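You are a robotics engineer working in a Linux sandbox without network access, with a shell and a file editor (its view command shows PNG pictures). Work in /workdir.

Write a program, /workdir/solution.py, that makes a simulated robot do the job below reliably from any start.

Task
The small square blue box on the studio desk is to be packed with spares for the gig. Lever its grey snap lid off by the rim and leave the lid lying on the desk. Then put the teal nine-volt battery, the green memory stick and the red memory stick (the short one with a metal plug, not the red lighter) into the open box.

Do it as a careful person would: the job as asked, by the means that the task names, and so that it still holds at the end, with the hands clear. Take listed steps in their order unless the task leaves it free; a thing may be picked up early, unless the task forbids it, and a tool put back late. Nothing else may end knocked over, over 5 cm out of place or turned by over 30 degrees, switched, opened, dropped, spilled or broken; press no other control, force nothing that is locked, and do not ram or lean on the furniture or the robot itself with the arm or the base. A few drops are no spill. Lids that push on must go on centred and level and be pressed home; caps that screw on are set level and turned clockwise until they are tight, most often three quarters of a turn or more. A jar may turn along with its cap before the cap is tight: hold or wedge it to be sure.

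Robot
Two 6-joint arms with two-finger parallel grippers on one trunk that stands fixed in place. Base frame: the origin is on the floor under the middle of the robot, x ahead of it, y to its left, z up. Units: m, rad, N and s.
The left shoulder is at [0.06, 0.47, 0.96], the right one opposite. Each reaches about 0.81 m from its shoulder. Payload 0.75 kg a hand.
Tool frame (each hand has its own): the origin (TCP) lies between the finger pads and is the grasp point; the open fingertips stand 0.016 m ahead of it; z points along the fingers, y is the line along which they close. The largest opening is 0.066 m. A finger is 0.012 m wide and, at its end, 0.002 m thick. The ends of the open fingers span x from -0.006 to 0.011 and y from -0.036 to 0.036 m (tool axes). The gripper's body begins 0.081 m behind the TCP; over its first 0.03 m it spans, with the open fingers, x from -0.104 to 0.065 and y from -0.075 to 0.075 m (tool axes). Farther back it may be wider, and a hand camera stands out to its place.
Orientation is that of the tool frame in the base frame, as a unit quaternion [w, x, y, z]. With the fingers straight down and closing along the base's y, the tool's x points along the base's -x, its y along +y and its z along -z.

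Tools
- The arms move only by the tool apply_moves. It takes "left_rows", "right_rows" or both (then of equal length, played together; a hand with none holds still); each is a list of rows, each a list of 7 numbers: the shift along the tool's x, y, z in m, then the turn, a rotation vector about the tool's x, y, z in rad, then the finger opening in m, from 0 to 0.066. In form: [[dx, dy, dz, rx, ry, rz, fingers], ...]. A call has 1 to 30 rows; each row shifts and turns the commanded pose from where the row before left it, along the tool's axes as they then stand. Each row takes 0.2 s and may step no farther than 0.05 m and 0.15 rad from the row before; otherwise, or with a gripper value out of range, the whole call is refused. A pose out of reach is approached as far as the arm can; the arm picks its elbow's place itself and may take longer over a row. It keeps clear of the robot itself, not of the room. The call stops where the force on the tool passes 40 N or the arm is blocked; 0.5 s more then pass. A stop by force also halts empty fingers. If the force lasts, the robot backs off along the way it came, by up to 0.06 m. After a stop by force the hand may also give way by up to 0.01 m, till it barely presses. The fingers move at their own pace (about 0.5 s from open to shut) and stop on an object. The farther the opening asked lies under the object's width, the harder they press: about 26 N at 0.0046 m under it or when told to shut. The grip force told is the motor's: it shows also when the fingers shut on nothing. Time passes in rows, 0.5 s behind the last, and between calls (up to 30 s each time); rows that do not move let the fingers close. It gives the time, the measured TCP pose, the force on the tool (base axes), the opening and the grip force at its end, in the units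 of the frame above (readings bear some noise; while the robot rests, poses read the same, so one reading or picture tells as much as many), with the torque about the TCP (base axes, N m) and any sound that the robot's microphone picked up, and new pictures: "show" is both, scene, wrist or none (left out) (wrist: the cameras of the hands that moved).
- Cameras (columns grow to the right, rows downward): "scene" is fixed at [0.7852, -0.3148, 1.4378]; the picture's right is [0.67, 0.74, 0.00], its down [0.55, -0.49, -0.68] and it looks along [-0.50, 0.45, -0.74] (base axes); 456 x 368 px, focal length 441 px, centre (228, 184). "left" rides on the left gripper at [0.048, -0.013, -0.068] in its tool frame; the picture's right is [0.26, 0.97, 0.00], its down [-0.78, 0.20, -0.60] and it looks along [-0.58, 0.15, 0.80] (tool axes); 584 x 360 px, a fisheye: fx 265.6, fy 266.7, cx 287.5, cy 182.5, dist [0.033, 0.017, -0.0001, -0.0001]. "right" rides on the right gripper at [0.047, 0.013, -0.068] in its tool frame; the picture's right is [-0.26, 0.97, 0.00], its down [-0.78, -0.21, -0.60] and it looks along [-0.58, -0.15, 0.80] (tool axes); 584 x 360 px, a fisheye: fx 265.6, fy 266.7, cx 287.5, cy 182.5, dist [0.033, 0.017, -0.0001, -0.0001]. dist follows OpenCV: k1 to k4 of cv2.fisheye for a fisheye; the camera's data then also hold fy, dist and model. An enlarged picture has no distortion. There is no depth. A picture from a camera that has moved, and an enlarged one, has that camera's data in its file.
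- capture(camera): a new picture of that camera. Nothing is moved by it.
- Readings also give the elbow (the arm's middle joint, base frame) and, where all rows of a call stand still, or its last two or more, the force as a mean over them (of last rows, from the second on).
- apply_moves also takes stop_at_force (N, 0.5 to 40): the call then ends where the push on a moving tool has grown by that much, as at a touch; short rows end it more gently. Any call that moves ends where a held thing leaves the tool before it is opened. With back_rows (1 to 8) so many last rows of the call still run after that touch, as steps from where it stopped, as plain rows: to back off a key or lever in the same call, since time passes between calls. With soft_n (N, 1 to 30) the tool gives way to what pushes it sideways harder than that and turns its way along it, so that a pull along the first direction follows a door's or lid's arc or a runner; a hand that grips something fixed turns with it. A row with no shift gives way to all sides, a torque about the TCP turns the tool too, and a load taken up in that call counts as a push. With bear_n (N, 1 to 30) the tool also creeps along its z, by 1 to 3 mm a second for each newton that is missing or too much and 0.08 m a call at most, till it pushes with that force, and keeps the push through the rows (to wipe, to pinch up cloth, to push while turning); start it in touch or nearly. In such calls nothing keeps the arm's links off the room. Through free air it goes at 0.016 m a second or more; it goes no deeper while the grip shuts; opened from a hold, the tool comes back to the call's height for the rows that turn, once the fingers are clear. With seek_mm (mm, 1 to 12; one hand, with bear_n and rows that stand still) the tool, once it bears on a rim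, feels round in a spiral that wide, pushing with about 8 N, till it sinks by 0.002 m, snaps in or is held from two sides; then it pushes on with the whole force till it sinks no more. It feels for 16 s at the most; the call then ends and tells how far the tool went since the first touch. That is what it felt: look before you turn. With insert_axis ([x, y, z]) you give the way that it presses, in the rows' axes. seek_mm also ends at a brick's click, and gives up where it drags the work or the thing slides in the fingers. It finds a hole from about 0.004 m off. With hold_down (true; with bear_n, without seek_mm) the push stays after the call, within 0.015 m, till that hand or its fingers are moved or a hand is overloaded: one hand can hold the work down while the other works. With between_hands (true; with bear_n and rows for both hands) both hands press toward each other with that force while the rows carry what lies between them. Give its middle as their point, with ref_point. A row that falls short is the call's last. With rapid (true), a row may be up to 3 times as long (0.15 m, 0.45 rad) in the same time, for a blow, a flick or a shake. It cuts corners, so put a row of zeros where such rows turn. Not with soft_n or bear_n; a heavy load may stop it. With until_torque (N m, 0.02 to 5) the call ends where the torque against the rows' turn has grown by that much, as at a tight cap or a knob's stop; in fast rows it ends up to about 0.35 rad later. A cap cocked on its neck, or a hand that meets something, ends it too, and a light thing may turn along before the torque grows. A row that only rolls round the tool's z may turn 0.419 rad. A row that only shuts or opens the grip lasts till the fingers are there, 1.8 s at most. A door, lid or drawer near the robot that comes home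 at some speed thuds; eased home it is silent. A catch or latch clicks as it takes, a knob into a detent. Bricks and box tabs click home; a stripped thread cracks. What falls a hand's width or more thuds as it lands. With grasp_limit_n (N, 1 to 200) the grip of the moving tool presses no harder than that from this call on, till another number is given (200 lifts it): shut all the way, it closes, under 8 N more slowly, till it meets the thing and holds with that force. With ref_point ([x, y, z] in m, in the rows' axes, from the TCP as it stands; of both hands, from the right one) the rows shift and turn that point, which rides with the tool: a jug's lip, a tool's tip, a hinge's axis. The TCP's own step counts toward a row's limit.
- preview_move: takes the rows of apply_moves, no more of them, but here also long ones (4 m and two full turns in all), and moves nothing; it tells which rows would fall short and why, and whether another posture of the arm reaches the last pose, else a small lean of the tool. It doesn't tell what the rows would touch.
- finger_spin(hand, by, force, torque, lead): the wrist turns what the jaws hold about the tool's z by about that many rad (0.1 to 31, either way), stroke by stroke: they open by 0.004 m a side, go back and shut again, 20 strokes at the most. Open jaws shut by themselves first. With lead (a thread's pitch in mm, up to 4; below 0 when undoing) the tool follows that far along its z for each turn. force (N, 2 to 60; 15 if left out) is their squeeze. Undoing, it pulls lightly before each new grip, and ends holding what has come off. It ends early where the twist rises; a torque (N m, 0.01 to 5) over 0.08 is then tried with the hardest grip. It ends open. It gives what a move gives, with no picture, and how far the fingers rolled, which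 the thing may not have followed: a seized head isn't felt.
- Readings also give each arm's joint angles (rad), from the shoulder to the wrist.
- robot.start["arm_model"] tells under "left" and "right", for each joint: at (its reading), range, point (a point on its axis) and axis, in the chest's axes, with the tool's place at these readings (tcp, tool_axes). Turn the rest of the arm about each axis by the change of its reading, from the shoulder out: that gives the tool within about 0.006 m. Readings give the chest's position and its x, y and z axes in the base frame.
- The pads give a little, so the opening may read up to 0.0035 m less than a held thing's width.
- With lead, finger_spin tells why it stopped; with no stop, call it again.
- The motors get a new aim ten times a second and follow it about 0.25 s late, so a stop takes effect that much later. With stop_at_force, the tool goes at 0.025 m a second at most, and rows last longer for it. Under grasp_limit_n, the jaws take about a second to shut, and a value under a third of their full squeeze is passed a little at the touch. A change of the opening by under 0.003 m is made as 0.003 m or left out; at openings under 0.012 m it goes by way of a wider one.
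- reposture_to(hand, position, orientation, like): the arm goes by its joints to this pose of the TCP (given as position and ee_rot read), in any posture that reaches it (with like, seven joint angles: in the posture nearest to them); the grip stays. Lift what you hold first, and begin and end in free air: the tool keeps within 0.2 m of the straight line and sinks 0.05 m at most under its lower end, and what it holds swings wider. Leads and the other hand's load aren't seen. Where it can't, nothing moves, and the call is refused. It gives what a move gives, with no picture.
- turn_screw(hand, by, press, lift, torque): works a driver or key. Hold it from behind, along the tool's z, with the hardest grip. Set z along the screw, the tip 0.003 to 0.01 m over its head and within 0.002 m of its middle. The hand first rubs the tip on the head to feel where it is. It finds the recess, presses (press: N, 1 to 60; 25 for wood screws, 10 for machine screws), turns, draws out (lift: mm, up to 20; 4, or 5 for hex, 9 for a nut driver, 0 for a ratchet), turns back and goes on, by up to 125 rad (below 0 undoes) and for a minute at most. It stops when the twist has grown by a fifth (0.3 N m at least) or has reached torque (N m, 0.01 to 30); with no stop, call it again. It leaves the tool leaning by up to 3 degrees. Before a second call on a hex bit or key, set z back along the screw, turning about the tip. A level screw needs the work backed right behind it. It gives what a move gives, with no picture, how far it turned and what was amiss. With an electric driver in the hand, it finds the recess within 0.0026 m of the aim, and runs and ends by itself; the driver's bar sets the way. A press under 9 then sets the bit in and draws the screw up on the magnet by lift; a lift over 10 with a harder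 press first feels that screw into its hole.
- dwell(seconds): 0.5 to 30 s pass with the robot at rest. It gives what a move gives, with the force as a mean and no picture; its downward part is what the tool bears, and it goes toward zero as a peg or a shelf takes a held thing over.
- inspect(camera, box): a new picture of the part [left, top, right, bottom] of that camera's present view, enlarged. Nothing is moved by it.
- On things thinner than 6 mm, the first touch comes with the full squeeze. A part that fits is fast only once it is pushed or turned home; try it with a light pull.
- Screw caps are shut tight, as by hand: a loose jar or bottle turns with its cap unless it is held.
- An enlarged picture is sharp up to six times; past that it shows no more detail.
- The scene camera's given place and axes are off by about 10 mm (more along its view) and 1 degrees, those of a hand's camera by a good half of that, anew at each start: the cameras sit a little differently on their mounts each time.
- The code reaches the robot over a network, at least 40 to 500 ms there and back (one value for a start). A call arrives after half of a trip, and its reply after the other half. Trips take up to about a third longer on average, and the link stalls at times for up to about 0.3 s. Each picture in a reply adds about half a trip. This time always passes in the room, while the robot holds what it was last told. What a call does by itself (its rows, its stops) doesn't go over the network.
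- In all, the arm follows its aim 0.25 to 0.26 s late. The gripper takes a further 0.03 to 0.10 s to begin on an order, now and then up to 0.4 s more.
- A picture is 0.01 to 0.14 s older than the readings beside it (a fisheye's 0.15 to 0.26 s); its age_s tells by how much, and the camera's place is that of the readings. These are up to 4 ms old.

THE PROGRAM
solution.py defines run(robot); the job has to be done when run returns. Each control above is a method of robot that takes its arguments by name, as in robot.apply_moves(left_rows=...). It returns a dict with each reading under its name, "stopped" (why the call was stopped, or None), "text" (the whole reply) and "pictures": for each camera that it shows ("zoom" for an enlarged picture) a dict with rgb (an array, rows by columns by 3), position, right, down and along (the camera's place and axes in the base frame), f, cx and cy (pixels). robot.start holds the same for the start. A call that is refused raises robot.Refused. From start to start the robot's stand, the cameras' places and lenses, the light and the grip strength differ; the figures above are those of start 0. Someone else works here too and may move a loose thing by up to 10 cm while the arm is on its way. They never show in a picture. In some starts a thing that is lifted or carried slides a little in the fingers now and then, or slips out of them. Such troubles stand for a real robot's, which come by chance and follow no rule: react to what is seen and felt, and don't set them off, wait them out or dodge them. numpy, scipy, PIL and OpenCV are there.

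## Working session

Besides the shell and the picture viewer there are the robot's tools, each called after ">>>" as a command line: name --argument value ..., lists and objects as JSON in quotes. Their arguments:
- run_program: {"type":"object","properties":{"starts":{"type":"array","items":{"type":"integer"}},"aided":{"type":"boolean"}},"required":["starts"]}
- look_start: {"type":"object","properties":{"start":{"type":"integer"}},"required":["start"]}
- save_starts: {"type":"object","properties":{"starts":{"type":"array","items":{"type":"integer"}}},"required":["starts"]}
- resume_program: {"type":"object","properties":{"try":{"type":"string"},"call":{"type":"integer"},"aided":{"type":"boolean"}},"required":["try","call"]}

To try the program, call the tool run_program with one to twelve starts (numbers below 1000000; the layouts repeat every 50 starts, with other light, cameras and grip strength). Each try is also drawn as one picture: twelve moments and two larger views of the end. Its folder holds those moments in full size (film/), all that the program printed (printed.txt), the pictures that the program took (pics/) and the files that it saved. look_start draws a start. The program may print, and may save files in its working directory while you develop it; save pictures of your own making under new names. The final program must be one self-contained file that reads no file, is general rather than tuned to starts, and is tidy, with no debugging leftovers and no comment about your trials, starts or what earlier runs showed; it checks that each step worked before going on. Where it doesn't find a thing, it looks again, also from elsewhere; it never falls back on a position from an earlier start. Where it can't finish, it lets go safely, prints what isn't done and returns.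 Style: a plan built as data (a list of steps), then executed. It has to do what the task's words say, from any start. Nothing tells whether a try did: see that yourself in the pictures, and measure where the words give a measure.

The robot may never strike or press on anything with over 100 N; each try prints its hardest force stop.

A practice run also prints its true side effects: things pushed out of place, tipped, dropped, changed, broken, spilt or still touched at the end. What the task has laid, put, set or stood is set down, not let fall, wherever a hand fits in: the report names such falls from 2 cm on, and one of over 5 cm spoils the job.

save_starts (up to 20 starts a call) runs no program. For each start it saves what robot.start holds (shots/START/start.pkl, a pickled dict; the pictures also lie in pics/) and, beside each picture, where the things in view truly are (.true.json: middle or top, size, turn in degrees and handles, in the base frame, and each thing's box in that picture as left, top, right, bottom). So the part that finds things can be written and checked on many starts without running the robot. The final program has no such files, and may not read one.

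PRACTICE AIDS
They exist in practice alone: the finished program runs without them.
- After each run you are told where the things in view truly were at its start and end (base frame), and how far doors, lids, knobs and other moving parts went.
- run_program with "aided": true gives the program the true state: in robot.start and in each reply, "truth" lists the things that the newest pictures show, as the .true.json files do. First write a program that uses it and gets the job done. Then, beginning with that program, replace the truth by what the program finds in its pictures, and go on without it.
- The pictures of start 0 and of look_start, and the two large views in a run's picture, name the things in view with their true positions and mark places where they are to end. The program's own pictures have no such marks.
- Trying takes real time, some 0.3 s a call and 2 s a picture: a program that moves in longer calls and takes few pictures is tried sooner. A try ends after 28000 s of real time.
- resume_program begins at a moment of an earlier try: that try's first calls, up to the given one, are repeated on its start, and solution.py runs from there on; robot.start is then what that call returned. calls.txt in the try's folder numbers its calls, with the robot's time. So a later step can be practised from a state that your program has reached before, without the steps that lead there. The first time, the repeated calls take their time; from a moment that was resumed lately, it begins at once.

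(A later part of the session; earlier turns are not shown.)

View /workdir/viz/t.png

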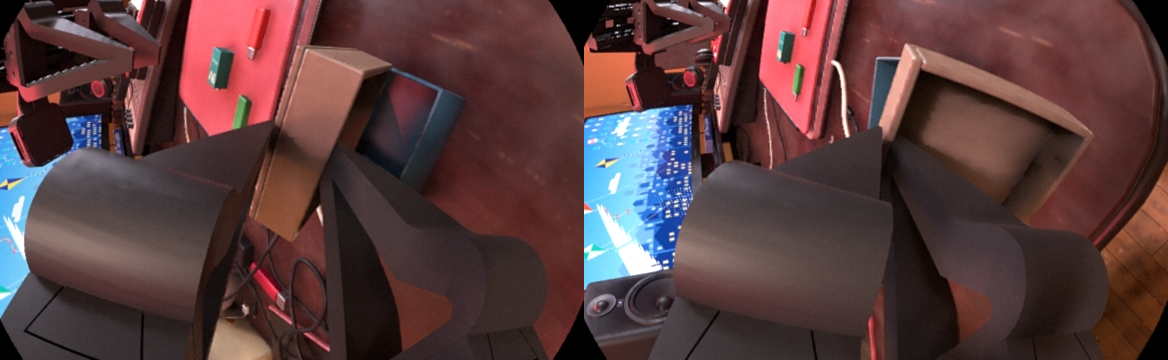

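```bash
cd /workdir && cat build.sh && cat src/b_robot.py | sed -n 1,480p
```

```text
#!/bin/bash
cd /workdir; cat src/a_vision.py src/b_robot.py > solution.py; [ "$1" = clean ] || cat dev/hook.py >> solution.py
[ "$1" = lid ] && echo 'PLAN=PLAN[:3]+PLAN[-1:]' >> solution.py
python3 -m py_compile solution.py && wc -l solution.py


# ---------------------------------------------------------------- bare places on the desk

DESK_CELL = 0.003
DESK_PATCH = grid(*[np.arange(-0.24, 0.2401, DESK_CELL)] * 2, [0.0])[:, :, 0]


def bare_desk(sights):
    """A map around the box, from (view, box pose) pairs: 1 where the desk is bare, 0.5 where unseen."""
    radius = np.linalg.norm(DESK_PATCH, axis=-1)
    ring = (radius > 0.055) & (radius < 0.085)
    bare = np.full(radius.shape, -1.0)
    for view, box in sights:
        view.hide(box.shape.solids(box.pose, 0.004))
        pixels = view.pixels_of(box.pose[:3, 3] + DESK_PATCH)
        seen = view.sample(view.clear, pixels) > 0.99
        if (seen & ring).sum() < 100:
            continue
        a, b, light = (view.sample(channel, pixels) for channel in view.hue)
        like_desk = seen
        for channel, tolerance in ((a, 0.35), (b, 0.15), (np.log(light + 8), 0.85)):
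            like_desk = like_desk & (abs(channel - np.median(channel[seen & ring])) < tolerance)
        slope = np.linalg.norm(np.gradient(view.sample(view.tone, pixels), axis=(0, 1)), axis=(0, 3))
        smooth = like_desk & (slope < 0.6)
        _, regions = cv2.connectedComponents(smooth.astype(np.uint8), connectivity=4)
        joined = smooth & np.isin(regions, regions[ring])
        bare = np.where(seen, np.maximum(bare, joined), bare)
    return np.where(radius < 0.05, 0, np.where(bare < 0, 0.5, bare))


def bare_spots(bare, radius, wanted):
    """Offsets from the box, ordered by how bare the desk is around them and how near they are to `wanted`."""
    cells = int(radius / DESK_CELL)
    disc = cv2.getStructuringElement(cv2.MORPH_ELLIPSE, (2 * cells + 1,) * 2).astype(float)
    share = cv2.filter2D(bare, -1, disc / disc.sum(), borderType=cv2.BORDER_CONSTANT)
    cost = (1 - share + 3 * np.linalg.norm(DESK_PATCH - wanted, axis=-1))[::2, ::2].ravel()
    good = share[::2, ::2].ravel() > 0.6
    return DESK_PATCH[::2, ::2].reshape(-1, 3)[good][np.argsort(cost[good])]


# ---------------------------------------------------------------- the arms

FULL_OPENING = 0.066
SPARE_REACH = 0.042  # nearer to full stretch, the joints' friction reads as a large force
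SPARE_LEAD = np.array([3, 6, 0, 6, 12, 12, 12]) / 1000


def aimed(azimuth, pitch, roll=0):
    """Fingers toward the azimuth and `pitch` degrees below the horizon. At roll 0 the jaws close level."""
    return yawed(azimuth) @ turn([0, np.radians(pitch - 90), 0]) @ np.diag([-1.0, 1, -1]) @ yawed(roll)


def tips_at(rotation, place):
    return pose(rotation, place - rotation @ TIP)


def backed_off(tool, distance):
    return shifted(tool, -distance * tool[:3, 2])


class Arm:
    """What is known of one arm. Poses are in the base frame as this arm's own camera sees it."""

    def __init__(self, name, start):
        model = start["arm_model"][name]
        self.name, self.side = name, 1 if name == "left" else -1
        self.chain = np.vstack([model["point"], model["tcp"]]) + start["chest position"]
        self.axes, self.chain_angles = np.array(model["axis"]), np.array(model["at"])
        self.shoulder, elbow, wrist, tcp = self.chain[[1, 3, 5, 7]]
        self.span = np.linalg.norm(elbow - self.shoulder) + np.linalg.norm(wrist - elbow)
        self.hand_length = np.linalg.norm(tcp - wrist)
        self.read(start)
        self.command, self.opening = self.reading, float(np.clip(self.width, 0, FULL_OPENING))
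        self.mount = inverse(self.reading) @ View(start["pictures"][name]).pose
        self.level = np.eye(3)
        self.load = None

    def read(self, reply):
        w, x, y, z = reply[self.name + "_ee_rot"]
        self.reading = pose(Rotation.from_quat([x, y, z, w]).as_matrix(), reply[self.name + "_position"])
        self.angles = np.array(reply[self.name + "_joint angles"])
        self.width, self.squeeze = reply[self.name + "_gripper_width"], reply[self.name + "_finger_force"]

    @property
    def tool(self):
        return pose(self.level @ self.reading[:3, :3], self.reading[:3, 3])

    def jacobian(self, angles):
        chain, axes = self.chain.copy(), self.axes.copy()
        for j, angle in enumerate(angles - self.chain_angles):
            rotation = turn(axes[j] * angle)
            chain[j:], axes[j:] = chain[j] + (chain[j:] - chain[j]) @ rotation.T, axes[j:] @ rotation.T
        return np.hstack([np.cross(axes, chain[-1] - chain[:-1]), axes]).T

    def command_for(self, goal):
        """The command that brings the tool to the goal, though each joint trails it by its friction and sag."""
        goal, angles = pose(self.level.T @ goal[:3, :3], goal[:3, 3]), self.angles
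        lead = np.linalg.pinv(self.jacobian(angles), 0.01) @ twist(self.reading, self.command)
        for _ in range(10):
            jacobian = self.jacobian(angles)
            way = np.linalg.pinv(jacobian, 0.01) @ twist(self.reading, goal)
            angles = angles + way / 10
        reach = np.linalg.norm(backed_off(goal, self.hand_length)[:2, 3] - self.shoulder[:2])
        onward = np.array([2.5, 21 - 25 * reach, 0, 7, 0, 0, 0]) / 1000
        back = np.array([-2.0, 19 - 100 * reach, 0, -7, 0, 0, 0]) / 1000
        lead = np.clip(lead, back - SPARE_LEAD, onward + SPARE_LEAD)
        lead = np.where((way > 0.001) & (onward > 0), np.maximum(lead, onward), lead)
        lead = np.where((way < -0.001) & (back < 0), np.minimum(lead, back), lead)
        return nudged(goal, jacobian @ lead)

    def turn_to(self, goal):
        """The turn from the command to the goal, in the tool's axes; the long way round where the wrist would jam."""
        short = Rotation.from_matrix(self.command[:3, :3].T @ goal[:3, :3]).as_rotvec()
        about_up = self.command[2, :3] @ short
        jams = abs(about_up) > 1 and abs(self.side * self.angles[6] + about_up) > np.pi
        return short - 2 * np.pi * unit(short) * jams

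    def bearing(self, place):
        return np.degrees(np.arctan2(*(place - self.shoulder)[1::-1]))

    def reaches(self, tool, spare=SPARE_REACH):
        return np.linalg.norm(backed_off(tool, self.hand_length)[:3, 3] - self.shoulder) < self.span - spare

    def steepest(self, place, azimuth):
        """The steepest pitch at which the fingertips reach the place and a little above it, or 0."""
        if abs(wrapped(azimuth - self.bearing(place))) > 100:
            return 0
        pitches = np.arange(42, 91, 2)
        fingers = np.exp(1j * np.radians(azimuth)) * np.cos(np.radians(pitches))
        fingers = np.c_[fingers.real, fingers.imag, -np.sin(np.radians(pitches))]
        wrists = place + 0.05 * UP - (self.hand_length + TIP_Z) * fingers
        return int(pitches[np.linalg.norm(wrists - self.shoulder, axis=1) < self.span - SPARE_REACH].max(initial=0))

    def view(self, picture):
        view = View(picture)
        view.pose = self.tool @ self.mount
        view.hide([moved_solid(self.tool, solid) for solid in finger_solids(max(self.width, 0))])
        return view

    def level_by(self, upright_thing):
        """Corrects the hand's tilt from a thing that stands upright, and gives that thing's corrected pose."""
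        tilt = turn(np.cross(upright_thing[:3, 2], UP))
        in_tool = inverse(self.tool) @ upright_thing
        self.level = tilt @ self.level
        return self.tool @ in_tool

    @property
    def is_borne(self):
        """Whether something keeps the tool from sinking."""
        return (self.reading - self.command)[2, 3] > 0.008

    @property
    def holds_something(self):
        return self.squeeze > 3 and self.width > 0.001

    def holds(self, width):
        return self.holds_something and abs(self.width - width) < 0.006


# ---------------------------------------------------------------- planning grips and placings

Thing = namedtuple("Thing", "name shapes")
Grip = namedtuple("Grip", "angle pitch")
Load = namedtuple("Load", "shape in_tool width pitch taken_at")
Relay = namedtuple("Relay", "merit arm grip offset rotation")
Berth = namedtuple("Berth", "height neighbour")  # over the desk, and how far aside a neighbour's middle lies

INNER_HALF, RIM, BOX_FLOOR = 0.033, 0.042, 0.004
LEAST_PACKING_PITCH = 64
NARROW, WIDE = 0.012, 0.022  # how much wider than the item the jaws stand as they close in


def crosswise(grip):
    """Whether the jaws close on the item's ends rather than on its long sides."""
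    return abs(wrapped(grip.angle, 180)) > 45


def grip_width(item, grip):
    return item.shape.size[0 if crosswise(grip) else 1]


def grip_pose(item, grip):
    """The tool's pose for the grip, with the lowest corner of the fingertips just over the item's underside."""
    rotation = aimed(heading(item.pose) + grip.angle, grip.pitch)
    height = max(item.shape.size[2] - 0.012, 0.002) + abs(rotation[2, 0]) * (TIP_FRONT - TIP[0])
    return tips_at(rotation, item.pose[:3, 3] + height * UP)


def finger_backs(opening):
    """Points on the outer edges of the fingers' ends."""
    depth = np.arange(0, 0.05, 0.002)[:, None]
    return np.vstack([[x, side * (opening / 2 + 0.0005), TIP_Z] + depth * [flare, side * FLARE_OUT, -1]
                      for side in (-1, 1) for x, flare in ((TIP_FRONT, FLARE_FRONT), (TIP_BACK, -FLARE_BACK))])


def crowded(item, grip, obstacles, spare=NARROW, margin=0.0):
    """Whether the open fingers would come within the margin of one of the obstacles."""
    points = carry(grip_pose(item, grip), finger_backs(grip_width(item, grip) + spare))
    return any(((points @ normals.T) < offsets + margin).all(1).any() for normals, offsets in obstacles)


def best_grip(arm, item, obstacles, sides):
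    """The grip that best combines steep fingers with jaws square to the item's long sides, or None."""
    def merit(grip):
        return (min(grip.pitch, 56) + 0.1 * grip.pitch - 0.6 * abs(wrapped(grip.angle, 90))
                - 10 * crosswise(grip) - 30 * crowded(item, grip, obstacles))

    options = [Grip(side + skew, arm.steepest(item.pose[:3, 3], heading(item.pose) + side + skew))
               for side in sides for skew in range(-24, 25, 6)]
    return max((grip for grip in options if grip.pitch), key=merit, default=None)


def packing_grip(arm, item, box):
    """A grip with which the arm can both take the item and lower it level into the box, or None."""
    at_box = arm.steepest(box.pose[:3, 3], arm.bearing(box.pose[:3, 3])) - 2
    options = [Grip(side, min(arm.steepest(item.pose[:3, 3], heading(item.pose) + side), at_box)) for side in (0, 180)]
    best = max(options, key=lambda grip: grip.pitch)
    return best if best.pitch >= LEAST_PACKING_PITCH else None


def relays(arm, grip, item, packer, box, bare):
    """The ways in which the arm can move the item to a bare spot from which the packer can pack it."""
    offsets, walls = bare_spots(bare, 0.04, [-0.078, -0.045 * packer.side, 0]), box.shape.solids(box.pose)
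    from_walls = np.linalg.norm(np.maximum(abs(offsets @ box.pose[:3, :3]) - box.shape.size / 2, 0), axis=1)
    square = 90 * round(grip.angle / 90)
    for rank, offset in enumerate(offsets[from_walls > 0.04][:150]):
        place = box.pose[:3, 3] + offset
        for azimuth in range(-150, 151, 10):
            pitch = min(arm.steepest(place, azimuth), grip.pitch + 8)
            there = item._replace(pose=pose(yawed(azimuth - square), place))
            onward = pitch >= 50 and packing_grip(packer, there, box)
            if onward:
                tight = any(crowded(there, one, walls, WIDE, 0.01) for one in (onward, Grip(square, pitch)))
                merit = (min(pitch, 64) + 0.5 * min(onward.pitch, 80) - 0.3 * rank - 0.3 * abs(grip.angle - square)
                         - 40 * tight)
                yield Relay(merit, arm, grip._replace(pitch=min(grip.pitch, pitch)), offset, aimed(azimuth, pitch))


def resting(load, rotation, place):
    """The tool's pose that has the load's middle over the place, and its lowest corner at that height."""
    held = pose(rotation) @ load.in_tool
    middle, corners = carry(held, load.shape.middle), carry(held, load.shape.corners)
    return pose(rotation, place - np.r_[middle[:2], corners[:, 2].min()])


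def near_walls(box, eye):
    """Those walls of the open box that stand between the eye and its inside."""
    sides = [box @ pose(yawed(yaw)) for yaw in range(0, 360, 90)]
    wall = cuboid([INNER_HALF - 0.001, -0.06, -0.01], [0.06, 0.06, RIM])
    return [moved_solid(side, wall) for side in sides if carry(inverse(side), eye)[0] > INNER_HALF]


def packing_pose(arm, load, box, berth):
    """The tool's pose in the box's frame that sets the load into its berth with the most room to the walls."""
    fingers, options = finger_backs(load.width + 0.005), []
    for azimuth in range(-180, 180, 10):
        swing = abs(wrapped(heading(box) + azimuth - arm.bearing(box[:3, 3])))
        for gap, slant in product(np.arange(0.002, 0.015, 0.003), (0, 4, 8)) if swing < 95 else ():
            tool = resting(load, aimed(azimuth, load.pitch - slant), (berth.height + gap) * UP)
            body, tips = carry(tool @ load.in_tool, load.shape.corners), carry(tool, fingers)
            points = np.vstack([body + 0.003, body - 0.003, tips[tips[:, 2] < RIM + 0.002]])[:, :2]
            points = np.vstack([points, points + berth.neighbour * tool[:2, 1]])
            room = INNER_HALF - np.ptp(points, axis=0).max() / 2
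            tool = shifted(tool, -np.r_[points.max(0) + points.min(0), 0] / 2)
            if arm.reaches(shifted(box @ tool, 0.05 * UP), SPARE_REACH - 0.004):
                options.append((min(room, 0.006) - 0.25 * gap - 4e-4 * slant - 1e-5 * swing, tool))
    if not options:
        raise Setback("the box is out of reach")
    return max(options, key=lambda option: option[0])[1]


# ---------------------------------------------------------------- planning the levering

# Ways of the left and the right lower fingertip, as (out from the box's middle, over the desk) in mm.
TO_THE_RIMS = np.array([[(85, 110), (75, 120)], [(65, 65), (60, 82)], [(48, 41), (45, 60)],
                        [(38.5, 32), (39.5, 47.5)]]) / 1000
WEDGE_OPENING, LEAST_BITE = 0.045, 0.012
CARRIED_RIM = 0.13  # the height at which the lid clears the box, however steeply it hangs
FIRM_BEARING, HARDEST_BEARING = 0.024, 0.036  # how far the two commands together lie inside the box
HARDEST_LIFT = 0.036  # how far a command may lie over its fingertip


def squared(box):
    """The box's pose, turned by quarter turns to lie as nearly along the base's axes as it can."""
    return pose(yawed(wrapped(heading(box), 90)), box[:3, 3])


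class Lever:
    """A hand that comes at the box from its own side, one finger over the other, swung by `swing` toward the robot."""

    def __init__(self, arm, box, opening, pitch, swing=0):
        self.arm, self.box, self.opening, self.pitch = arm, box, opening, pitch
        self.rotation = aimed(-arm.side * (90 - swing), pitch, -90 * arm.side)

    @property
    def frame(self):
        return squared(self.box.pose)

    @property
    def axes(self):
        """Along the rim, out from the box and up."""
        return self.frame[:3, :3] * [1, self.arm.side, 1]

    def at(self, out, height, opening=None):
        """The tool's pose that has the lower fingertip so far out from the box's middle and so high."""
        to_upper = self.rotation[:, 1] * np.sign(self.rotation[2, 1]) * (opening or self.opening) / 2
        return self.frame @ tips_at(self.rotation, [0, out * self.arm.side, height] + to_upper)

    @property
    def tip(self):
        return (self.arm.tool - self.at(0, 0))[:3, 3] @ self.axes

    @property
    def lead(self):
        return (self.arm.command - self.arm.reading)[:3, 3] @ self.axes

    def reaches(self, spare):
        return self.arm.reaches(self.at(0.03, 0.05), spare)

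    def advanced(self, inward, lift):
        """The command moved on. A push also deflects the arm along the rim, which is made up for."""
        along = -0.5 * inward - np.clip(0.3 * self.tip[0], -0.001, 0.001)
        return shifted(self.arm.command, self.axes @ [along, -inward, min(lift, HARDEST_LIFT - self.lead[2])])


def levers(left, right, box):
    """The wedge that goes under the near rim, and the pusher that bears on the far one as squarely as it can."""
    wedge = Lever(left, box, WEDGE_OPENING, 32)
    pushers = [Lever(right, box, 0.018, 40, swing) for swing in range(0, 56, 5)]
    pushers = [p for p in pushers[:8] if p.reaches(0.075)] + [p for p in pushers[7:] if p.reaches(0.03)]
    if not pushers or not wedge.reaches(0.02):
        raise Setback("the box is out of reach")
    return wedge, pushers[0]


def overhang(wedge, pusher):
    """How far the lid stands out over the wedge's tip."""
    return LID.size[1] - 0.001 - wedge.tip[1] - pusher.tip[1]


# ---------------------------------------------------------------- the job

class Setback(Exception):
    """A step did not work out; it may be tried again."""


BOX = Thing("box", (SHUT_BOX, OPEN_BOX))
BOX_LID = Thing("lid", (LID,))
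NINE_VOLT = Thing("battery", (BATTERY, BATTERY_ON_EDGE))
GREEN = Thing("green memory stick", (GREEN_STICK,))
RED = Thing("red memory stick", (RED_STICK,))
SPARES = (NINE_VOLT, GREEN, RED)

USUAL_DESK_HEIGHT = 0.75
FULL_VIEW = 0.85  # with less of a thing in sight, its distance is misjudged
NEAR, IN_HAND = Spread(0.007, 0.007, 0.04, 0.08), Spread(0.003, 0.003, 0.12, 0.04)
IN_BOX = Spread(0.008, 0.006, 0.15, 0.3)


class Job:
    def __init__(self, robot):
        self.robot = robot
        self.left, self.right = self.arms = Arm("left", robot.start), Arm("right", robot.start)
        self.known, self.ruled_out = {}, set()
        self.desk = USUAL_DESK_HEIGHT
        self.searches, self.failed_grips = Counter(), Counter()
        self.handled, self.in_box = set(), {}

    # ---- moving

    def drive(self, commands, openings=None, step=0.04, rest=0, pictures=False):
        """Moves the hands in straight lines to the commanded poses; gives the robot's last reply."""
        for arm, opening in (openings or {}).items():
            arm.opening = opening
        for _ in range(8):
            turns = {arm: arm.turn_to(goal) for arm, goal in commands.items()}
            count = int(max(max(apart(arm.command, goal) / step, np.linalg.norm(turns[arm]) / 0.12)
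                            for arm, goal in commands.items())) + 1
            now, rows = min(count, 30 - rest), {}
            for arm, goal in commands.items():
                shift, own = (goal[:3, 3] - arm.command[:3, 3]) / count, []
                for _ in range(now):
                    own.append([*(shift @ arm.command[:3, :3]), *(turns[arm] / count), arm.opening])
                    arm.command = pose(arm.command[:3, :3] @ turn(turns[arm] / count), arm.command[:3, 3] + shift)
                rows[arm.name + "_rows"] = np.array(own + [[0] * 6 + [arm.opening]] * rest).tolist()
            reply = self.robot.apply_moves(**rows, show="wrist" if pictures and now == count else "none")
            for arm in self.arms:
                arm.read(reply)
            stop = reply["stopped"] or next((key for key in reply if "out of reach" in key), None)
            if stop:
                for arm in self.arms if reply["stopped"] else commands:
                    arm.command = arm.reading
                if "left the tool" not in stop or any(arm.load for arm in commands):
                    raise Setback(stop)
            elif now == count:
                return reply
        raise Setback("the way is too long")

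    def go(self, goals, openings=None, step=0.04, within=None, pictures=False):
        """Brings the tools to the goals, correcting from the readings till they are `within` that distance."""
        sinking = [arm for arm, goal in goals.items()
                   if (arm.tool - goal)[2, 3] > max(0.012, 0.45 * apart(arm.tool, goal))]
        for _ in range(3 if within else 1):
            reply = self.drive({arm: arm.command_for(goal) for arm, goal in goals.items()}, openings, step,
                               rest=1, pictures=pictures and not within)
            if not within or all(apart(arm.tool, goal) < within or arm.is_borne for arm, goal in goals.items()):
                break
        if pictures and not within:
            # A free descent shows how far the command truly is from where it was reckoned to be.
            for arm in sinking:
                arm.command = shifted(arm.command, np.clip((arm.tool - goals[arm])[:3, 3], -0.004, 0.004))
        return self.look(*goals, reply=reply) if pictures else None

    def set_jaws(self, arm, opening):
        self.drive({arm: arm.command}, {arm: opening}, rest=2)

    def rise(self, arm, height=0.11, step=0.025):
        """Lifts the tool straight up till it is at least that high over the desk."""
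        for _ in range(3):
            missing = self.desk + height - arm.tool[2, 3]
            if missing < 0.007:
                break
            goal = shifted(arm.tool, missing * UP)
            while not arm.reaches(goal, 0.02):
                goal = shifted(goal, 0.003 * unit(arm.shoulder - goal[:3, 3]))
            self.go({arm: goal}, step=step)

    def settle(self, arm, goal, **how):
        """Lowers the tool to the goal. A stop just short of it only means that the tool has touched down."""
        try:
            self.go({arm: goal}, **how)
            return True
        except Setback:
            if apart(arm.tool, goal) > 0.012:
                raise
            return False

    def touch_down(self, arm, goal):
        """Lowers the tool to the goal, and on till what it holds comes to rest."""
        for deeper in (0, 0.006, 0.012, 0.018):
            aim = shifted(goal, -deeper * UP)
            if not self.settle(arm, aim, step=0.006) or (arm.tool - aim)[2, 3] > 0.0025:
                break

    def ease_off(self, arm):
        """Raises the command little by little, till the fingertips just leave what they press on."""
        pressed = arm.reading
        for lead in np.arange(0.002, 0.027, 0.004):
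            self.drive({arm: shifted(pressed, lead * UP)}, rest=1)
            if (arm.reading - pressed)[2, 3] > 0.0006:
                break

    def park(self, *arms):
        for arm in arms or self.arms:
            home = pose(aimed(0, 90), [0.3, 0.3 * arm.side, self.desk + 0.24])
            if apart(arm.tool, home) > 0.05:
                self.rise(arm, 0.13)
                arm.level = np.eye(3)
                self.go({arm: home})

    def take_turn(self, arm):
        """Gets the other arm out of the way, and this one high enough to travel."""
        self.park(self.left if arm is self.right else self.right)
        self.rise(arm, 0.12)

    # ---- looking

    def look(self, *arms, reply=None):
        pictures = (reply or {}).get("pictures") or {}
        return {arm: arm.view(pictures.get(arm.name) or self.robot.capture(camera=arm.name)["pictures"][arm.name])
                for arm in arms}

    def scene(self):
        return View(self.robot.capture(camera="scene")["pictures"]["scene"])

    def spot(self, view, thing, expected=None):
        """The thing in this view, near where it is expected or else anywhere on the desk; or None."""
        floor, doubt = (self.desk, 0.018) if thing is BOX else (self.desk + 0.02, 0.045)
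        doubt = doubt if view.fisheye is not None else max(doubt, 0.035)
```

```bash
cd /workdir && cat src/b_robot.py | sed -n 480,960p
```

```text
        doubt = doubt if view.fisheye is not None else max(doubt, 0.035)
        stands = lambda seen: abs(seen.pose[2, 3] - floor) < max(doubt, 0.035) and lean(seen.pose) < 20
        near = expected and best_sighting(view, expected.shape, along_the_sight(view, expected.pose), NEAR)
        options = [near] if plausible(near) and stands(near) else []
        if not options or (worth(near) < 0.55 and near.edges < 0.85):
            for shape in (shape for shape in thing.shapes if shape not in self.ruled_out):
                spread = Spread(shape.size[1] / 5, 0.55 * doubt, 0.04, 0.5 if shape.size[0] == shape.size[1] else 2.0)
                seen = best_sighting(view, shape, likely_places(view, shape, floor), spread)
                if convincing(seen) and stands(seen):
                    options.append(seen)
        return max(options, key=worth, default=None)

    def note(self, arm, view, thing, expected=None):
        """Looks for the thing in a hand's view and remembers it where it is seen."""
        seen = self.spot(view, thing, expected or self.known.get(thing))
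        if seen is None:
            return None
        if thing is BOX:
            place = arm.level_by(seen.pose)
            view.pose, self.desk = arm.tool @ arm.mount, self.desk + 0.3 * (place[2, 3] - self.desk)
        else:
            place = pose(seen.pose[:3, :3], carry(seen.pose, seen.shape.middle) - seen.shape.middle)
        self.known[thing] = seen._replace(pose=upright(place))
        return self.known[thing]

    def follow(self, arm, view, thing, before, tolerance):
        """The thing as the hand sees it now, provided that it is still about where it was before."""
        seen = self.note(arm, view, thing, before)
        if seen is None:
            self.known.pop(thing, None)
            raise Setback(f"the {thing.name} is not where it was")
        shift, sight = (seen.pose - before.pose)[:3, 3], unit((seen.pose - view.pose)[:3, 3])
        if np.linalg.norm(shift - 0.5 * (shift @ sight) * sight) > tolerance or seen.shape is not before.shape:
            raise Setback(f"the {thing.name} has moved")
        return seen

    def glimpse_box(self, view):
        """The box's remembered place, brought up to date if this view happens to show enough of the box."""
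        box = self.known[BOX]
        seen = best_sighting(view, box.shape, along_the_sight(view, box.pose), NEAR)
        if (convincing(seen) or worth(seen) > 0.53) and apart(seen.pose, box.pose) < 0.04:
            self.known[BOX] = seen._replace(pose=upright(seen.pose))
        return self.known[BOX]

    def look_at(self, arm, x, y):
        """Takes the hand to where its camera has this place on the desk in view, and gives that view."""
        for pitch in range(80, 39, -5):
            tool = tips_at(aimed(0, pitch), [x, y, self.desk] - 0.2 * aimed(0, pitch - 10)[:, 2])
            if arm.reaches(tool, 0.055):
                break
        self.take_turn(arm)
        return self.go({arm: tool}, {arm: 0.06}, pictures=True)[arm]

    def look_for(self, thing, x, y):
        """Looks at this place for the thing; with it, notes the spares that are in full view."""
        arm = self.left if y > 0.02 else self.right
        view = self.look_at(arm, x, y)
        found = self.note(arm, view, thing)
        for other in SPARES:
            if found and other not in self.known and other not in self.in_box:
                seen = self.note(arm, view, other)
                if seen and seen.shown < FULL_VIEW:
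                    del self.known[other]
        return found

    def find(self, thing):
        """Where the thing is, as last seen or by looking from one place after another."""
        if thing in self.known:
            return self.known[thing]
        self.park()
        hint = self.spot(self.scene(), thing)
        places = ([hint.pose[:2, 3]] if hint else []) + list(product((0.54, 0.44, 0.62, 0.36), (-0.09, 0.09)))
        self.searches[thing] += 1
        for place in np.roll(places, -(self.searches[thing] // 3), axis=0):
            seen = self.look_for(thing, *place)
            if seen and seen.shown < FULL_VIEW:
                seen = self.look_for(thing, *seen.pose[:2, 3]) or seen
            if seen:
                return seen
        raise Setback(f"the {thing.name} is nowhere in sight")

    def survey(self):
        """Looks at the box from above and from the scene camera; gives the box and the map of bare desk."""
        x, y = self.find(BOX).pose[:2, 3]
        view = self.look_at(self.left, x, y + 0.03)
        box = self.note(self.left, view, BOX)
        if box is None:
            del self.known[BOX]
            raise Setback("the box is not where it was")
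        scene = self.scene()
        from_afar = self.spot(scene, BOX, box)
        return box, bare_desk([(view, box)] + ([(scene, from_afar)] if from_afar else []))

    # ---- steps: getting ready

    def calibrate(self):
        """Finds where each hand's camera sits, from the fingertips' outlines at several openings."""
        shots = {arm: [] for arm in self.arms}
        for opening, shift in ((0.06, 0.0), (0.045, -0.02), (0.025, -0.02)):
            reply = self.drive({arm: shifted(arm.command, [shift, 0, 0.005]) for arm in self.arms},
                               dict.fromkeys(self.arms, opening), rest=3, pictures=True)
            for arm in self.arms:
                shots[arm].append((View(reply["pictures"][arm.name]), arm.width))
        for arm in self.arms:
            mount, share = fit_mount(shots[arm], inverse(arm.reading) @ shots[arm][-1][0].pose)
            if share < 0.55:
                raise Setback(f"the {arm.name} camera does not show its fingertips clearly")
            arm.mount = mount

    # ---- steps: the lid

    def open_box(self):
        box, bare = self.survey()
        if box.shape is SHUT_BOX:
            wedge, pusher = levers(self.left, self.right, box)
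            self.close_in(wedge, pusher)
            self.spring_snap(wedge, pusher)
            bite = self.slide_lid(wedge, pusher)
            self.lever_up(wedge)
            self.lay_lid(wedge, bite, bare)
            if self.survey()[0].shape is SHUT_BOX:
                raise Setback("the lid is still on the box")
        self.ruled_out.add(SHUT_BOX)

    def close_in(self, *both):
        """Brings a left fingertip under the near rim and the right ones onto the far rim, looking on the way."""
        for k, places in enumerate(TO_THE_RIMS):
            views = self.go({lever.arm: lever.at(*place) for lever, place in zip(both, places)},
                            {lever.arm: lever.opening for lever in both}, step=0.012 if k else 0.04, pictures=True)
            for lever in both:
                lever.box = self.follow(lever.arm, views[lever.arm], BOX, lever.box, 0.018 if k else 0.05)

    def spring_snap(self, wedge, pusher):
        """Bears on the far rim, against the finger braced under the near one, and lifts till the snap lets go.

        Both fingertips are kept just over the height at which they began, so that the box neither is held
        down nor tips. Beyond a firm bearing, the far rim is raised further before it is borne on harder.
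        """
        heights = np.array([wedge.tip[2], pusher.tip[2]]) + 0.0015
        for _ in range(28):
            wedge_low, pusher_low = heights - [wedge.tip[2], pusher.tip[2]]
            bearing = -wedge.lead[1] - pusher.lead[1]
            inward = 0.0012 * (bearing < (FIRM_BEARING if pusher_low > 0 else HARDEST_BEARING))
            heights[1] += 0.001 * (bearing > FIRM_BEARING and pusher_low < 0.001)
            slack = np.clip(0.010 - wedge.lead[2], 0, 0.007) * (wedge_low > 0)
            wedge_lift = 0.001 + slack + np.clip(0.6 * wedge_low, -0.002, 0.002)
            drop = np.clip(pusher.lead[2] - pusher_low - 0.003, 0, 0.005)
            pusher_lift = np.clip(0.001 + 2 * pusher_low, -drop, 0.005)
            reply = self.drive({self.left: wedge.advanced(inward, wedge_lift),
                                self.right: pusher.advanced(inward, pusher_lift)},
                               {arm: arm.width for arm in self.arms}, rest=1)
            if "pop" in (reply.get("heard") or "") or overhang(wedge, pusher) > LEAST_BITE:
                return
        raise Setback("the lid's snap did not let go")

    def slide_lid(self, wedge, pusher):
        """Pushes the sprung lid on till it stands out far enough over the left fingertip; gives how far.

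        While the lid still sits on its lip, the left jaws narrow, so that the lower finger raises the rim.
        """
        for _ in range(8):
            bite = overhang(wedge, pusher)
            if bite > LEAST_BITE or self.left.squeeze > 12:
                return max(bite, 0.004)
            if bite < 0.006 and wedge.opening > 0.03:
                wedge.opening -= 0.006
            self.drive({self.left: wedge.advanced(0, 0), self.right: pusher.advanced(0.002, 0)},
                       {self.left: wedge.opening}, rest=1)
        raise Setback("the lid did not come off its lip")

    def lever_up(self, wedge):
        """Pinches the freed rim and lifts it, so that the lid swings up about its far edge and comes away."""
        left, right = self.arms
        self.go({right: shifted(right.tool, 0.02 * UP)}, step=0.02)
        self.go({right: backed_off(shifted(right.tool, 0.04 * UP), 0.05)})
        self.set_jaws(left, min(wedge.opening, 0.034))
        self.set_jaws(left, 0.0)
        left.load = Load(LID, None, left.width, wedge.pitch, left.tool)
        self.go({left: shifted(left.tool, (wedge.at(0, CARRIED_RIM, left.width) - left.tool)[2, 3] * UP)},
                step=0.008, within=0.006)
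        if not left.holds_something:
            raise Setback("the lid slipped out of the fingers")

    def lay_lid(self, wedge, bite, bare):
        """Sets the lid's low edge on a bare spot, lowers the rim on the finger under it and draws that out."""
        left, (along, back, _) = self.left, wedge.axes.T
        spot = next((s for s in bare_spots(bare, 0.05, 0.11 * back) if max(s @ back, abs(s @ along)) > 0.09), None)
        if spot is None:
            raise Setback("there is no room for the lid")
        out = LID.size[1] / 2 - bite
        edge_drop = (LID.size[1] - bite) * np.sin(np.radians(wedge.pitch + 3))
        down = shifted(wedge.at(out, 0, left.width), spot)
        self.go({left: shifted(down, (left.tool - down)[2, 3] * UP)}, step=0.02)
        if not left.holds_something:
            raise Setback("the lid slipped out of the fingers")
        left.load = None
        self.go({left: shifted(down, edge_drop * UP)}, step=0.012)
        self.set_jaws(left, 0.03)
        lowered = shifted(wedge.at(out + 0.006, 0.003, WEDGE_OPENING), spot)
        self.go({left: lowered}, {left: WEDGE_OPENING}, step=0.006)
        self.go({left: shifted(lowered, 0.05 * back)}, step=0.01)
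        self.go({left: shifted(lowered, 0.07 * back + 0.025 * UP)}, step=0.015)
        self.known[BOX_LID] = Sighting(LID, shifted(wedge.frame, spot), 1, 1, 1)
        self.known[BOX] = wedge.box._replace(shape=OPEN_BOX)

    def check_lid(self):
        """Looks from one place after another till the lid is seen lying flat beside the box."""
        x, y = self.find(BOX).pose[:2, 3]
        for ahead, aside in ((0, 0.05), (0, 0.085), (-0.03, 0.02)):
            view = self.look_at(self.left, x + ahead, y + aside)
            box, lid = self.follow(self.left, view, BOX, self.known[BOX], 0.04), self.note(self.left, view, BOX_LID)
            if (lid and lid.edges > 0.65 and 0.065 < apart(lid.pose, box.pose) < 0.21
                    and abs((lid.pose - box.pose)[2, 3]) < 0.025):
                return
            self.known.pop(BOX_LID, None)
        raise Setback("the lid is not seen lying flat on the desk")

    # ---- steps: the spares

    def pack(self, thing):
        inside = thing in self.handled and thing not in self.known and self.look_into_box(self.left, thing)
        if not inside:
            if self.packer(thing) is None:
                self.pass_over(thing)
            arm, grip = self.packer(thing) or (None, None)
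            if arm is None:
                raise Setback(f"no hand reaches both the {thing.name} and the box")
            self.pick(arm, thing, grip)
            self.lower_into_box(arm, thing)
            inside = self.look_into_box(arm, thing)
        if not inside:
            raise Setback(f"the {thing.name} is not seen in the box")
        self.in_box.setdefault(thing, inside.shape)

    def berth(self, thing):
        """Where the thing is to lie in the box: on the pile, or side by side where that would pass the rim."""
        below = [shape for other, shape in self.in_box.items() if other is not thing]
        if BATTERY_ON_EDGE in below:
            return Berth(BOX_FLOOR + BATTERY_ON_EDGE.size[2], 0.023 * (-1) ** len(below))
        return Berth(BOX_FLOOR + sum(shape.size[2] for shape in below), 0)

    def obstacles(self):
        return [solid for thing in (BOX, BOX_LID) if thing in self.known
                for solid in self.known[thing].shape.solids(self.known[thing].pose)]

    def needs_other_grip(self, thing):
        """Where the fingers have twice failed to get at its sides, the thing is next taken by its ends."""
        return self.failed_grips[thing] % 3 == 2

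    def packer(self, thing):
        """The arm and grip with which the thing can go straight into the box, or None."""
        box, item = self.find(BOX), self.find(thing)
        options = [(arm, packing_grip(arm, item, box)) for arm in self.arms if not self.needs_other_grip(thing)]
        options = [(arm, grip) for arm, grip in options if grip and not crowded(item, grip, self.obstacles())]
        return max(options, key=lambda option: option[1].pitch, default=None)

    def reach_for(self, arm, thing, grip):
        """Brings the open jaws around the thing, looking on the way. After a failed grip: narrower and deeper."""
        item, failed = self.known[thing], self.failed_grips[thing]
        width, azimuth = grip_width(item, grip), heading(item.pose) + grip.angle
        spare = NARROW if failed else WIDE
        self.take_turn(arm)
        for distance, tolerance in ((0.11, 0.035), (0.06, 0.02), (0.028, 0.012), (0.012, 0.008), (0, 0.008)):
            self.failed_grips[thing] = failed + (distance < 0.02)
            goal = backed_off(grip_pose(item, grip), distance - 0.002 * min(failed, 2))
            if distance:
                view = self.go({arm: goal}, {arm: min(width + spare, FULL_OPENING)},
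                               step=0.04 if distance > 0.1 else 0.012, pictures=True)[arm]
            else:
                self.settle(arm, goal, step=0.012, within=0.003)
                view = self.look(arm)[arm]
            item = self.follow(arm, view, thing, item, tolerance)
            half_turns = round(wrapped(azimuth - heading(item.pose) - grip.angle) / 180)
            grip = grip._replace(angle=grip.angle + 180 * half_turns)
            if distance > 0.05 and apart(item.pose, self.known[BOX].pose) < 0.13:
                self.glimpse_box(view)
                spare = NARROW if crowded(item, grip, self.obstacles(), WIDE, 0.005) else spare
                if not failed and crowded(item, grip, self.obstacles()):
                    self.failed_grips[thing] += 1
                    raise Setback(f"there is no room for the fingers beside the {thing.name}")
            if distance < 0.05 and arm.is_borne and (arm.tool - goal)[2, 3] > 0.014:
                raise Setback(f"the fingers do not get at the {thing.name}")
        if (arm.reading - arm.command)[2, 3] > 0.012:
            self.ease_off(arm)

    def pick(self, arm, thing, grip):
        """Grips the thing and lifts it."""
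        self.reach_for(arm, thing, grip)
        item = self.known.pop(thing)
        width = grip_width(item, grip)
        in_tool = inverse(arm.tool) @ item.pose @ pose(yawed(wrapped(grip.angle, 90)))
        in_tool = shifted(in_tool, [0, -carry(in_tool, item.shape.middle)[1], 0])
        arm.load = Load(item.shape, in_tool, width, grip.pitch, arm.tool)
        self.handled.add(thing)
        self.in_box.pop(thing, None)
        self.set_jaws(arm, 0.0)
        if not arm.holds(width):
            raise Setback(f"the fingers missed the {thing.name}")
        del self.failed_grips[thing]
        self.rise(arm, max(0.082, arm.tool[2, 3] - self.desk + 0.025), step=0.015)
        self.check_load(arm, thing)

    def check_load(self, arm, thing, view=None):
        """Makes sure that the thing is still held, sees how it lies in the fingers and masks it in the view."""
        if not arm.holds(arm.load.width):
            self.set_jaws(arm, 0.0)
        if not arm.holds(arm.load.width):
            raise Setback(f"the {thing.name} slipped out of the fingers")
        if view:
            seen = best_sighting(view, arm.load.shape, [arm.tool @ arm.load.in_tool] * 3, IN_HAND)
            if plausible(seen):
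                arm.load = arm.load._replace(in_tool=inverse(arm.tool) @ seen.pose)
            view.hide(arm.load.shape.solids(arm.tool @ arm.load.in_tool, 0.002))

    def let_go(self, arm):
        self.set_jaws(arm, min(arm.load.width + 0.007, FULL_OPENING))
        left_at = Sighting(arm.load.shape, arm.tool @ arm.load.in_tool, 1, 1, 1)
        arm.load = None
        self.rise(arm, 0.09)
        return left_at

    def pass_over(self, thing):
        """One hand moves the thing to a bare spot from which a hand can pack it."""
        item, sides = self.find(thing), (90, 270) if self.needs_other_grip(thing) else (0, 90, 180, 270)
        grips = {arm: best_grip(arm, item, self.obstacles(), sides) for arm in self.arms}
        box, bare = self.survey()
        options = [option for arm, packer in product(self.arms, self.arms) if grips[arm]
                   for option in relays(arm, grips[arm], item, packer, box, bare)]
        if not options:
            del self.known[thing]
            self.failed_grips[thing] += self.needs_other_grip(thing)
            raise Setback(f"the {thing.name} cannot be brought within reach")
        _, arm, grip, offset, rotation = max(options, key=lambda option: option.merit)
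        self.pick(arm, thing, grip)
        place = self.known[BOX].pose[:3, 3] + offset
        view = self.go({arm: resting(arm.load, rotation, np.r_[place[:2], self.desk + 0.06])},
                       step=0.025, pictures=True)[arm]
        self.check_load(arm, thing, view)
        place = self.glimpse_box(view).pose[:3, 3] + offset
        goal = resting(arm.load, rotation, np.r_[place[:2], self.desk])
        self.go({arm: shifted(goal, 0.015 * UP)}, step=0.012)
        self.touch_down(arm, goal)
        self.check_load(arm, thing)
        left_at = self.let_go(arm)
        self.known[thing] = left_at._replace(pose=upright(left_at.pose))

    def lower_into_box(self, arm, thing):
        box, berth = self.known[BOX], self.berth(thing)
        depth = RIM - berth.height
        for distance, tolerance in ((0.035, 0.04), (0, 0.012)):
            goal = box.pose @ packing_pose(arm, arm.load, box.pose, berth)
            view = self.go({arm: backed_off(shifted(goal, (depth + 0.012) * UP), distance)},
                           step=0.025 if distance else 0.012, pictures=True)[arm]
            self.check_load(arm, thing, view)
            box = self.follow(arm, view, BOX, box, tolerance)
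        goal = box.pose @ packing_pose(arm, arm.load, box.pose, berth)
        self.go({arm: shifted(goal, (depth + 0.002) * UP)}, step=0.008, within=0.0025)
        self.go({arm: goal}, step=0.008, within=0.003)
        self.check_load(arm, thing)
        self.in_box[thing] = self.let_go(arm).shape

    def look_into_box(self, arm, thing):
        """The thing as a hand sees it inside the box, or None. Against glare, it looks from several sides."""
        place = self.find(BOX).pose[:3, 3]
        azimuth = arm.bearing(place)
        tool = tips_at(aimed(azimuth, max(arm.steepest(place + 0.04 * UP, azimuth), 50)), place + 0.085 * UP)
        self.take_turn(arm)
        for aside in (0, 0.04, -0.04):
            goal = shifted(tool, yawed(azimuth) @ [-0.015, aside, 0])
            view = self.go({arm: goal}, {arm: 0.062}, pictures=True)[arm]
            box = self.follow(arm, view, BOX, self.known[BOX], 0.04).pose
            view.hide(near_walls(box, view.pose[:3, 3]))
            guesses = [box @ pose(yawed(yaw), self.berth(thing).height * UP) for yaw in range(0, 360, 45)]
            seen = max((best_sighting(view, shape, guesses, IN_BOX) for shape in thing.shapes), key=worth)
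            middle = carry(inverse(box) @ seen.pose, seen.shape.middle)
            within_walls = abs(middle[:2]).max() < INNER_HALF and -0.01 < middle[2] < RIM + 0.005
            if within_walls and plausible(seen) and seen.edges > 0.65:
                return seen
        return None

    # ---- after a setback

    def recover(self):
        """Puts back what is still held and draws the hands out from wherever they are."""
        for arm in self.arms:
            if arm.load:
                self.drive({arm: arm.reading}, rest=3)
                if arm.holds_something and apart(arm.tool, arm.load.taken_at) > 0.012:
                    self.rise(arm, 0.085)
                    self.go({arm: shifted(arm.load.taken_at, 0.04 * UP)}, step=0.025)
                    self.go({arm: arm.load.taken_at}, step=0.008)
                if arm.holds_something:
                    self.set_jaws(arm, min(arm.width + 0.01, FULL_OPENING))
                arm.load = None
        sideways = [arm for arm in self.arms if arm.tool[2, 3] < self.desk + 0.1 and abs(arm.tool[2, 1]) > 0.5]
        if sideways:
            self.drive({arm: arm.reading for arm in sideways}, {self.left: max(self.left.opening, 0.04)}, rest=2)
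            self.go({arm: shifted(arm.tool, 0.045 * arm.tool[:3, 2] * [-1, -1, -0.3]) for arm in sideways}, step=0.015)
        for arm in self.arms:
            self.rise(arm, 0.13)


# A vital step is one without which the later ones cannot be done.
Step = namedtuple("Step", "what action things tries vital")
PLAN = [
    Step("find where the hand cameras sit", Job.calibrate, (), tries=4, vital=True),
    Step("lever the lid off", Job.open_box, (), tries=8, vital=True),
    Step("leave the lid lying on the desk", Job.check_lid, (), tries=2, vital=False),
    Step("put the battery into the box", Job.pack, (NINE_VOLT,), tries=9, vital=False),
    Step("put the green memory stick into the box", Job.pack, (GREEN,), tries=9, vital=False),
    Step("put the red memory stick into the box", Job.pack, (RED,), tries=9, vital=False),
    Step("take the hands clear", Job.park, (), tries=3, vital=False),
]


def attempt(job, what, action, things=()):
    try:
        action(job, *things)
        return True
    except (Setback, job.robot.Refused, ValueError) as setback:
        print(f"{what}: {setback}")
        return False


def carry_out(job, step):
    for _ in range(step.tries):
        if attempt(job, step.what, step.action, step.things):
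            return True
        any(attempt(job, "draw back", Job.recover) for _ in range(3))
    return False


def run(robot):
    job, not_done = Job(robot), []
    for k, step in enumerate(PLAN):
        if not carry_out(job, step):
            not_done += PLAN[k:-1] if step.vital else [step]
            if step.vital:
                carry_out(job, PLAN[-1])
                break
    print("Not done: " + "; ".join(step.what for step in not_done) if not_done else "Done.")
```

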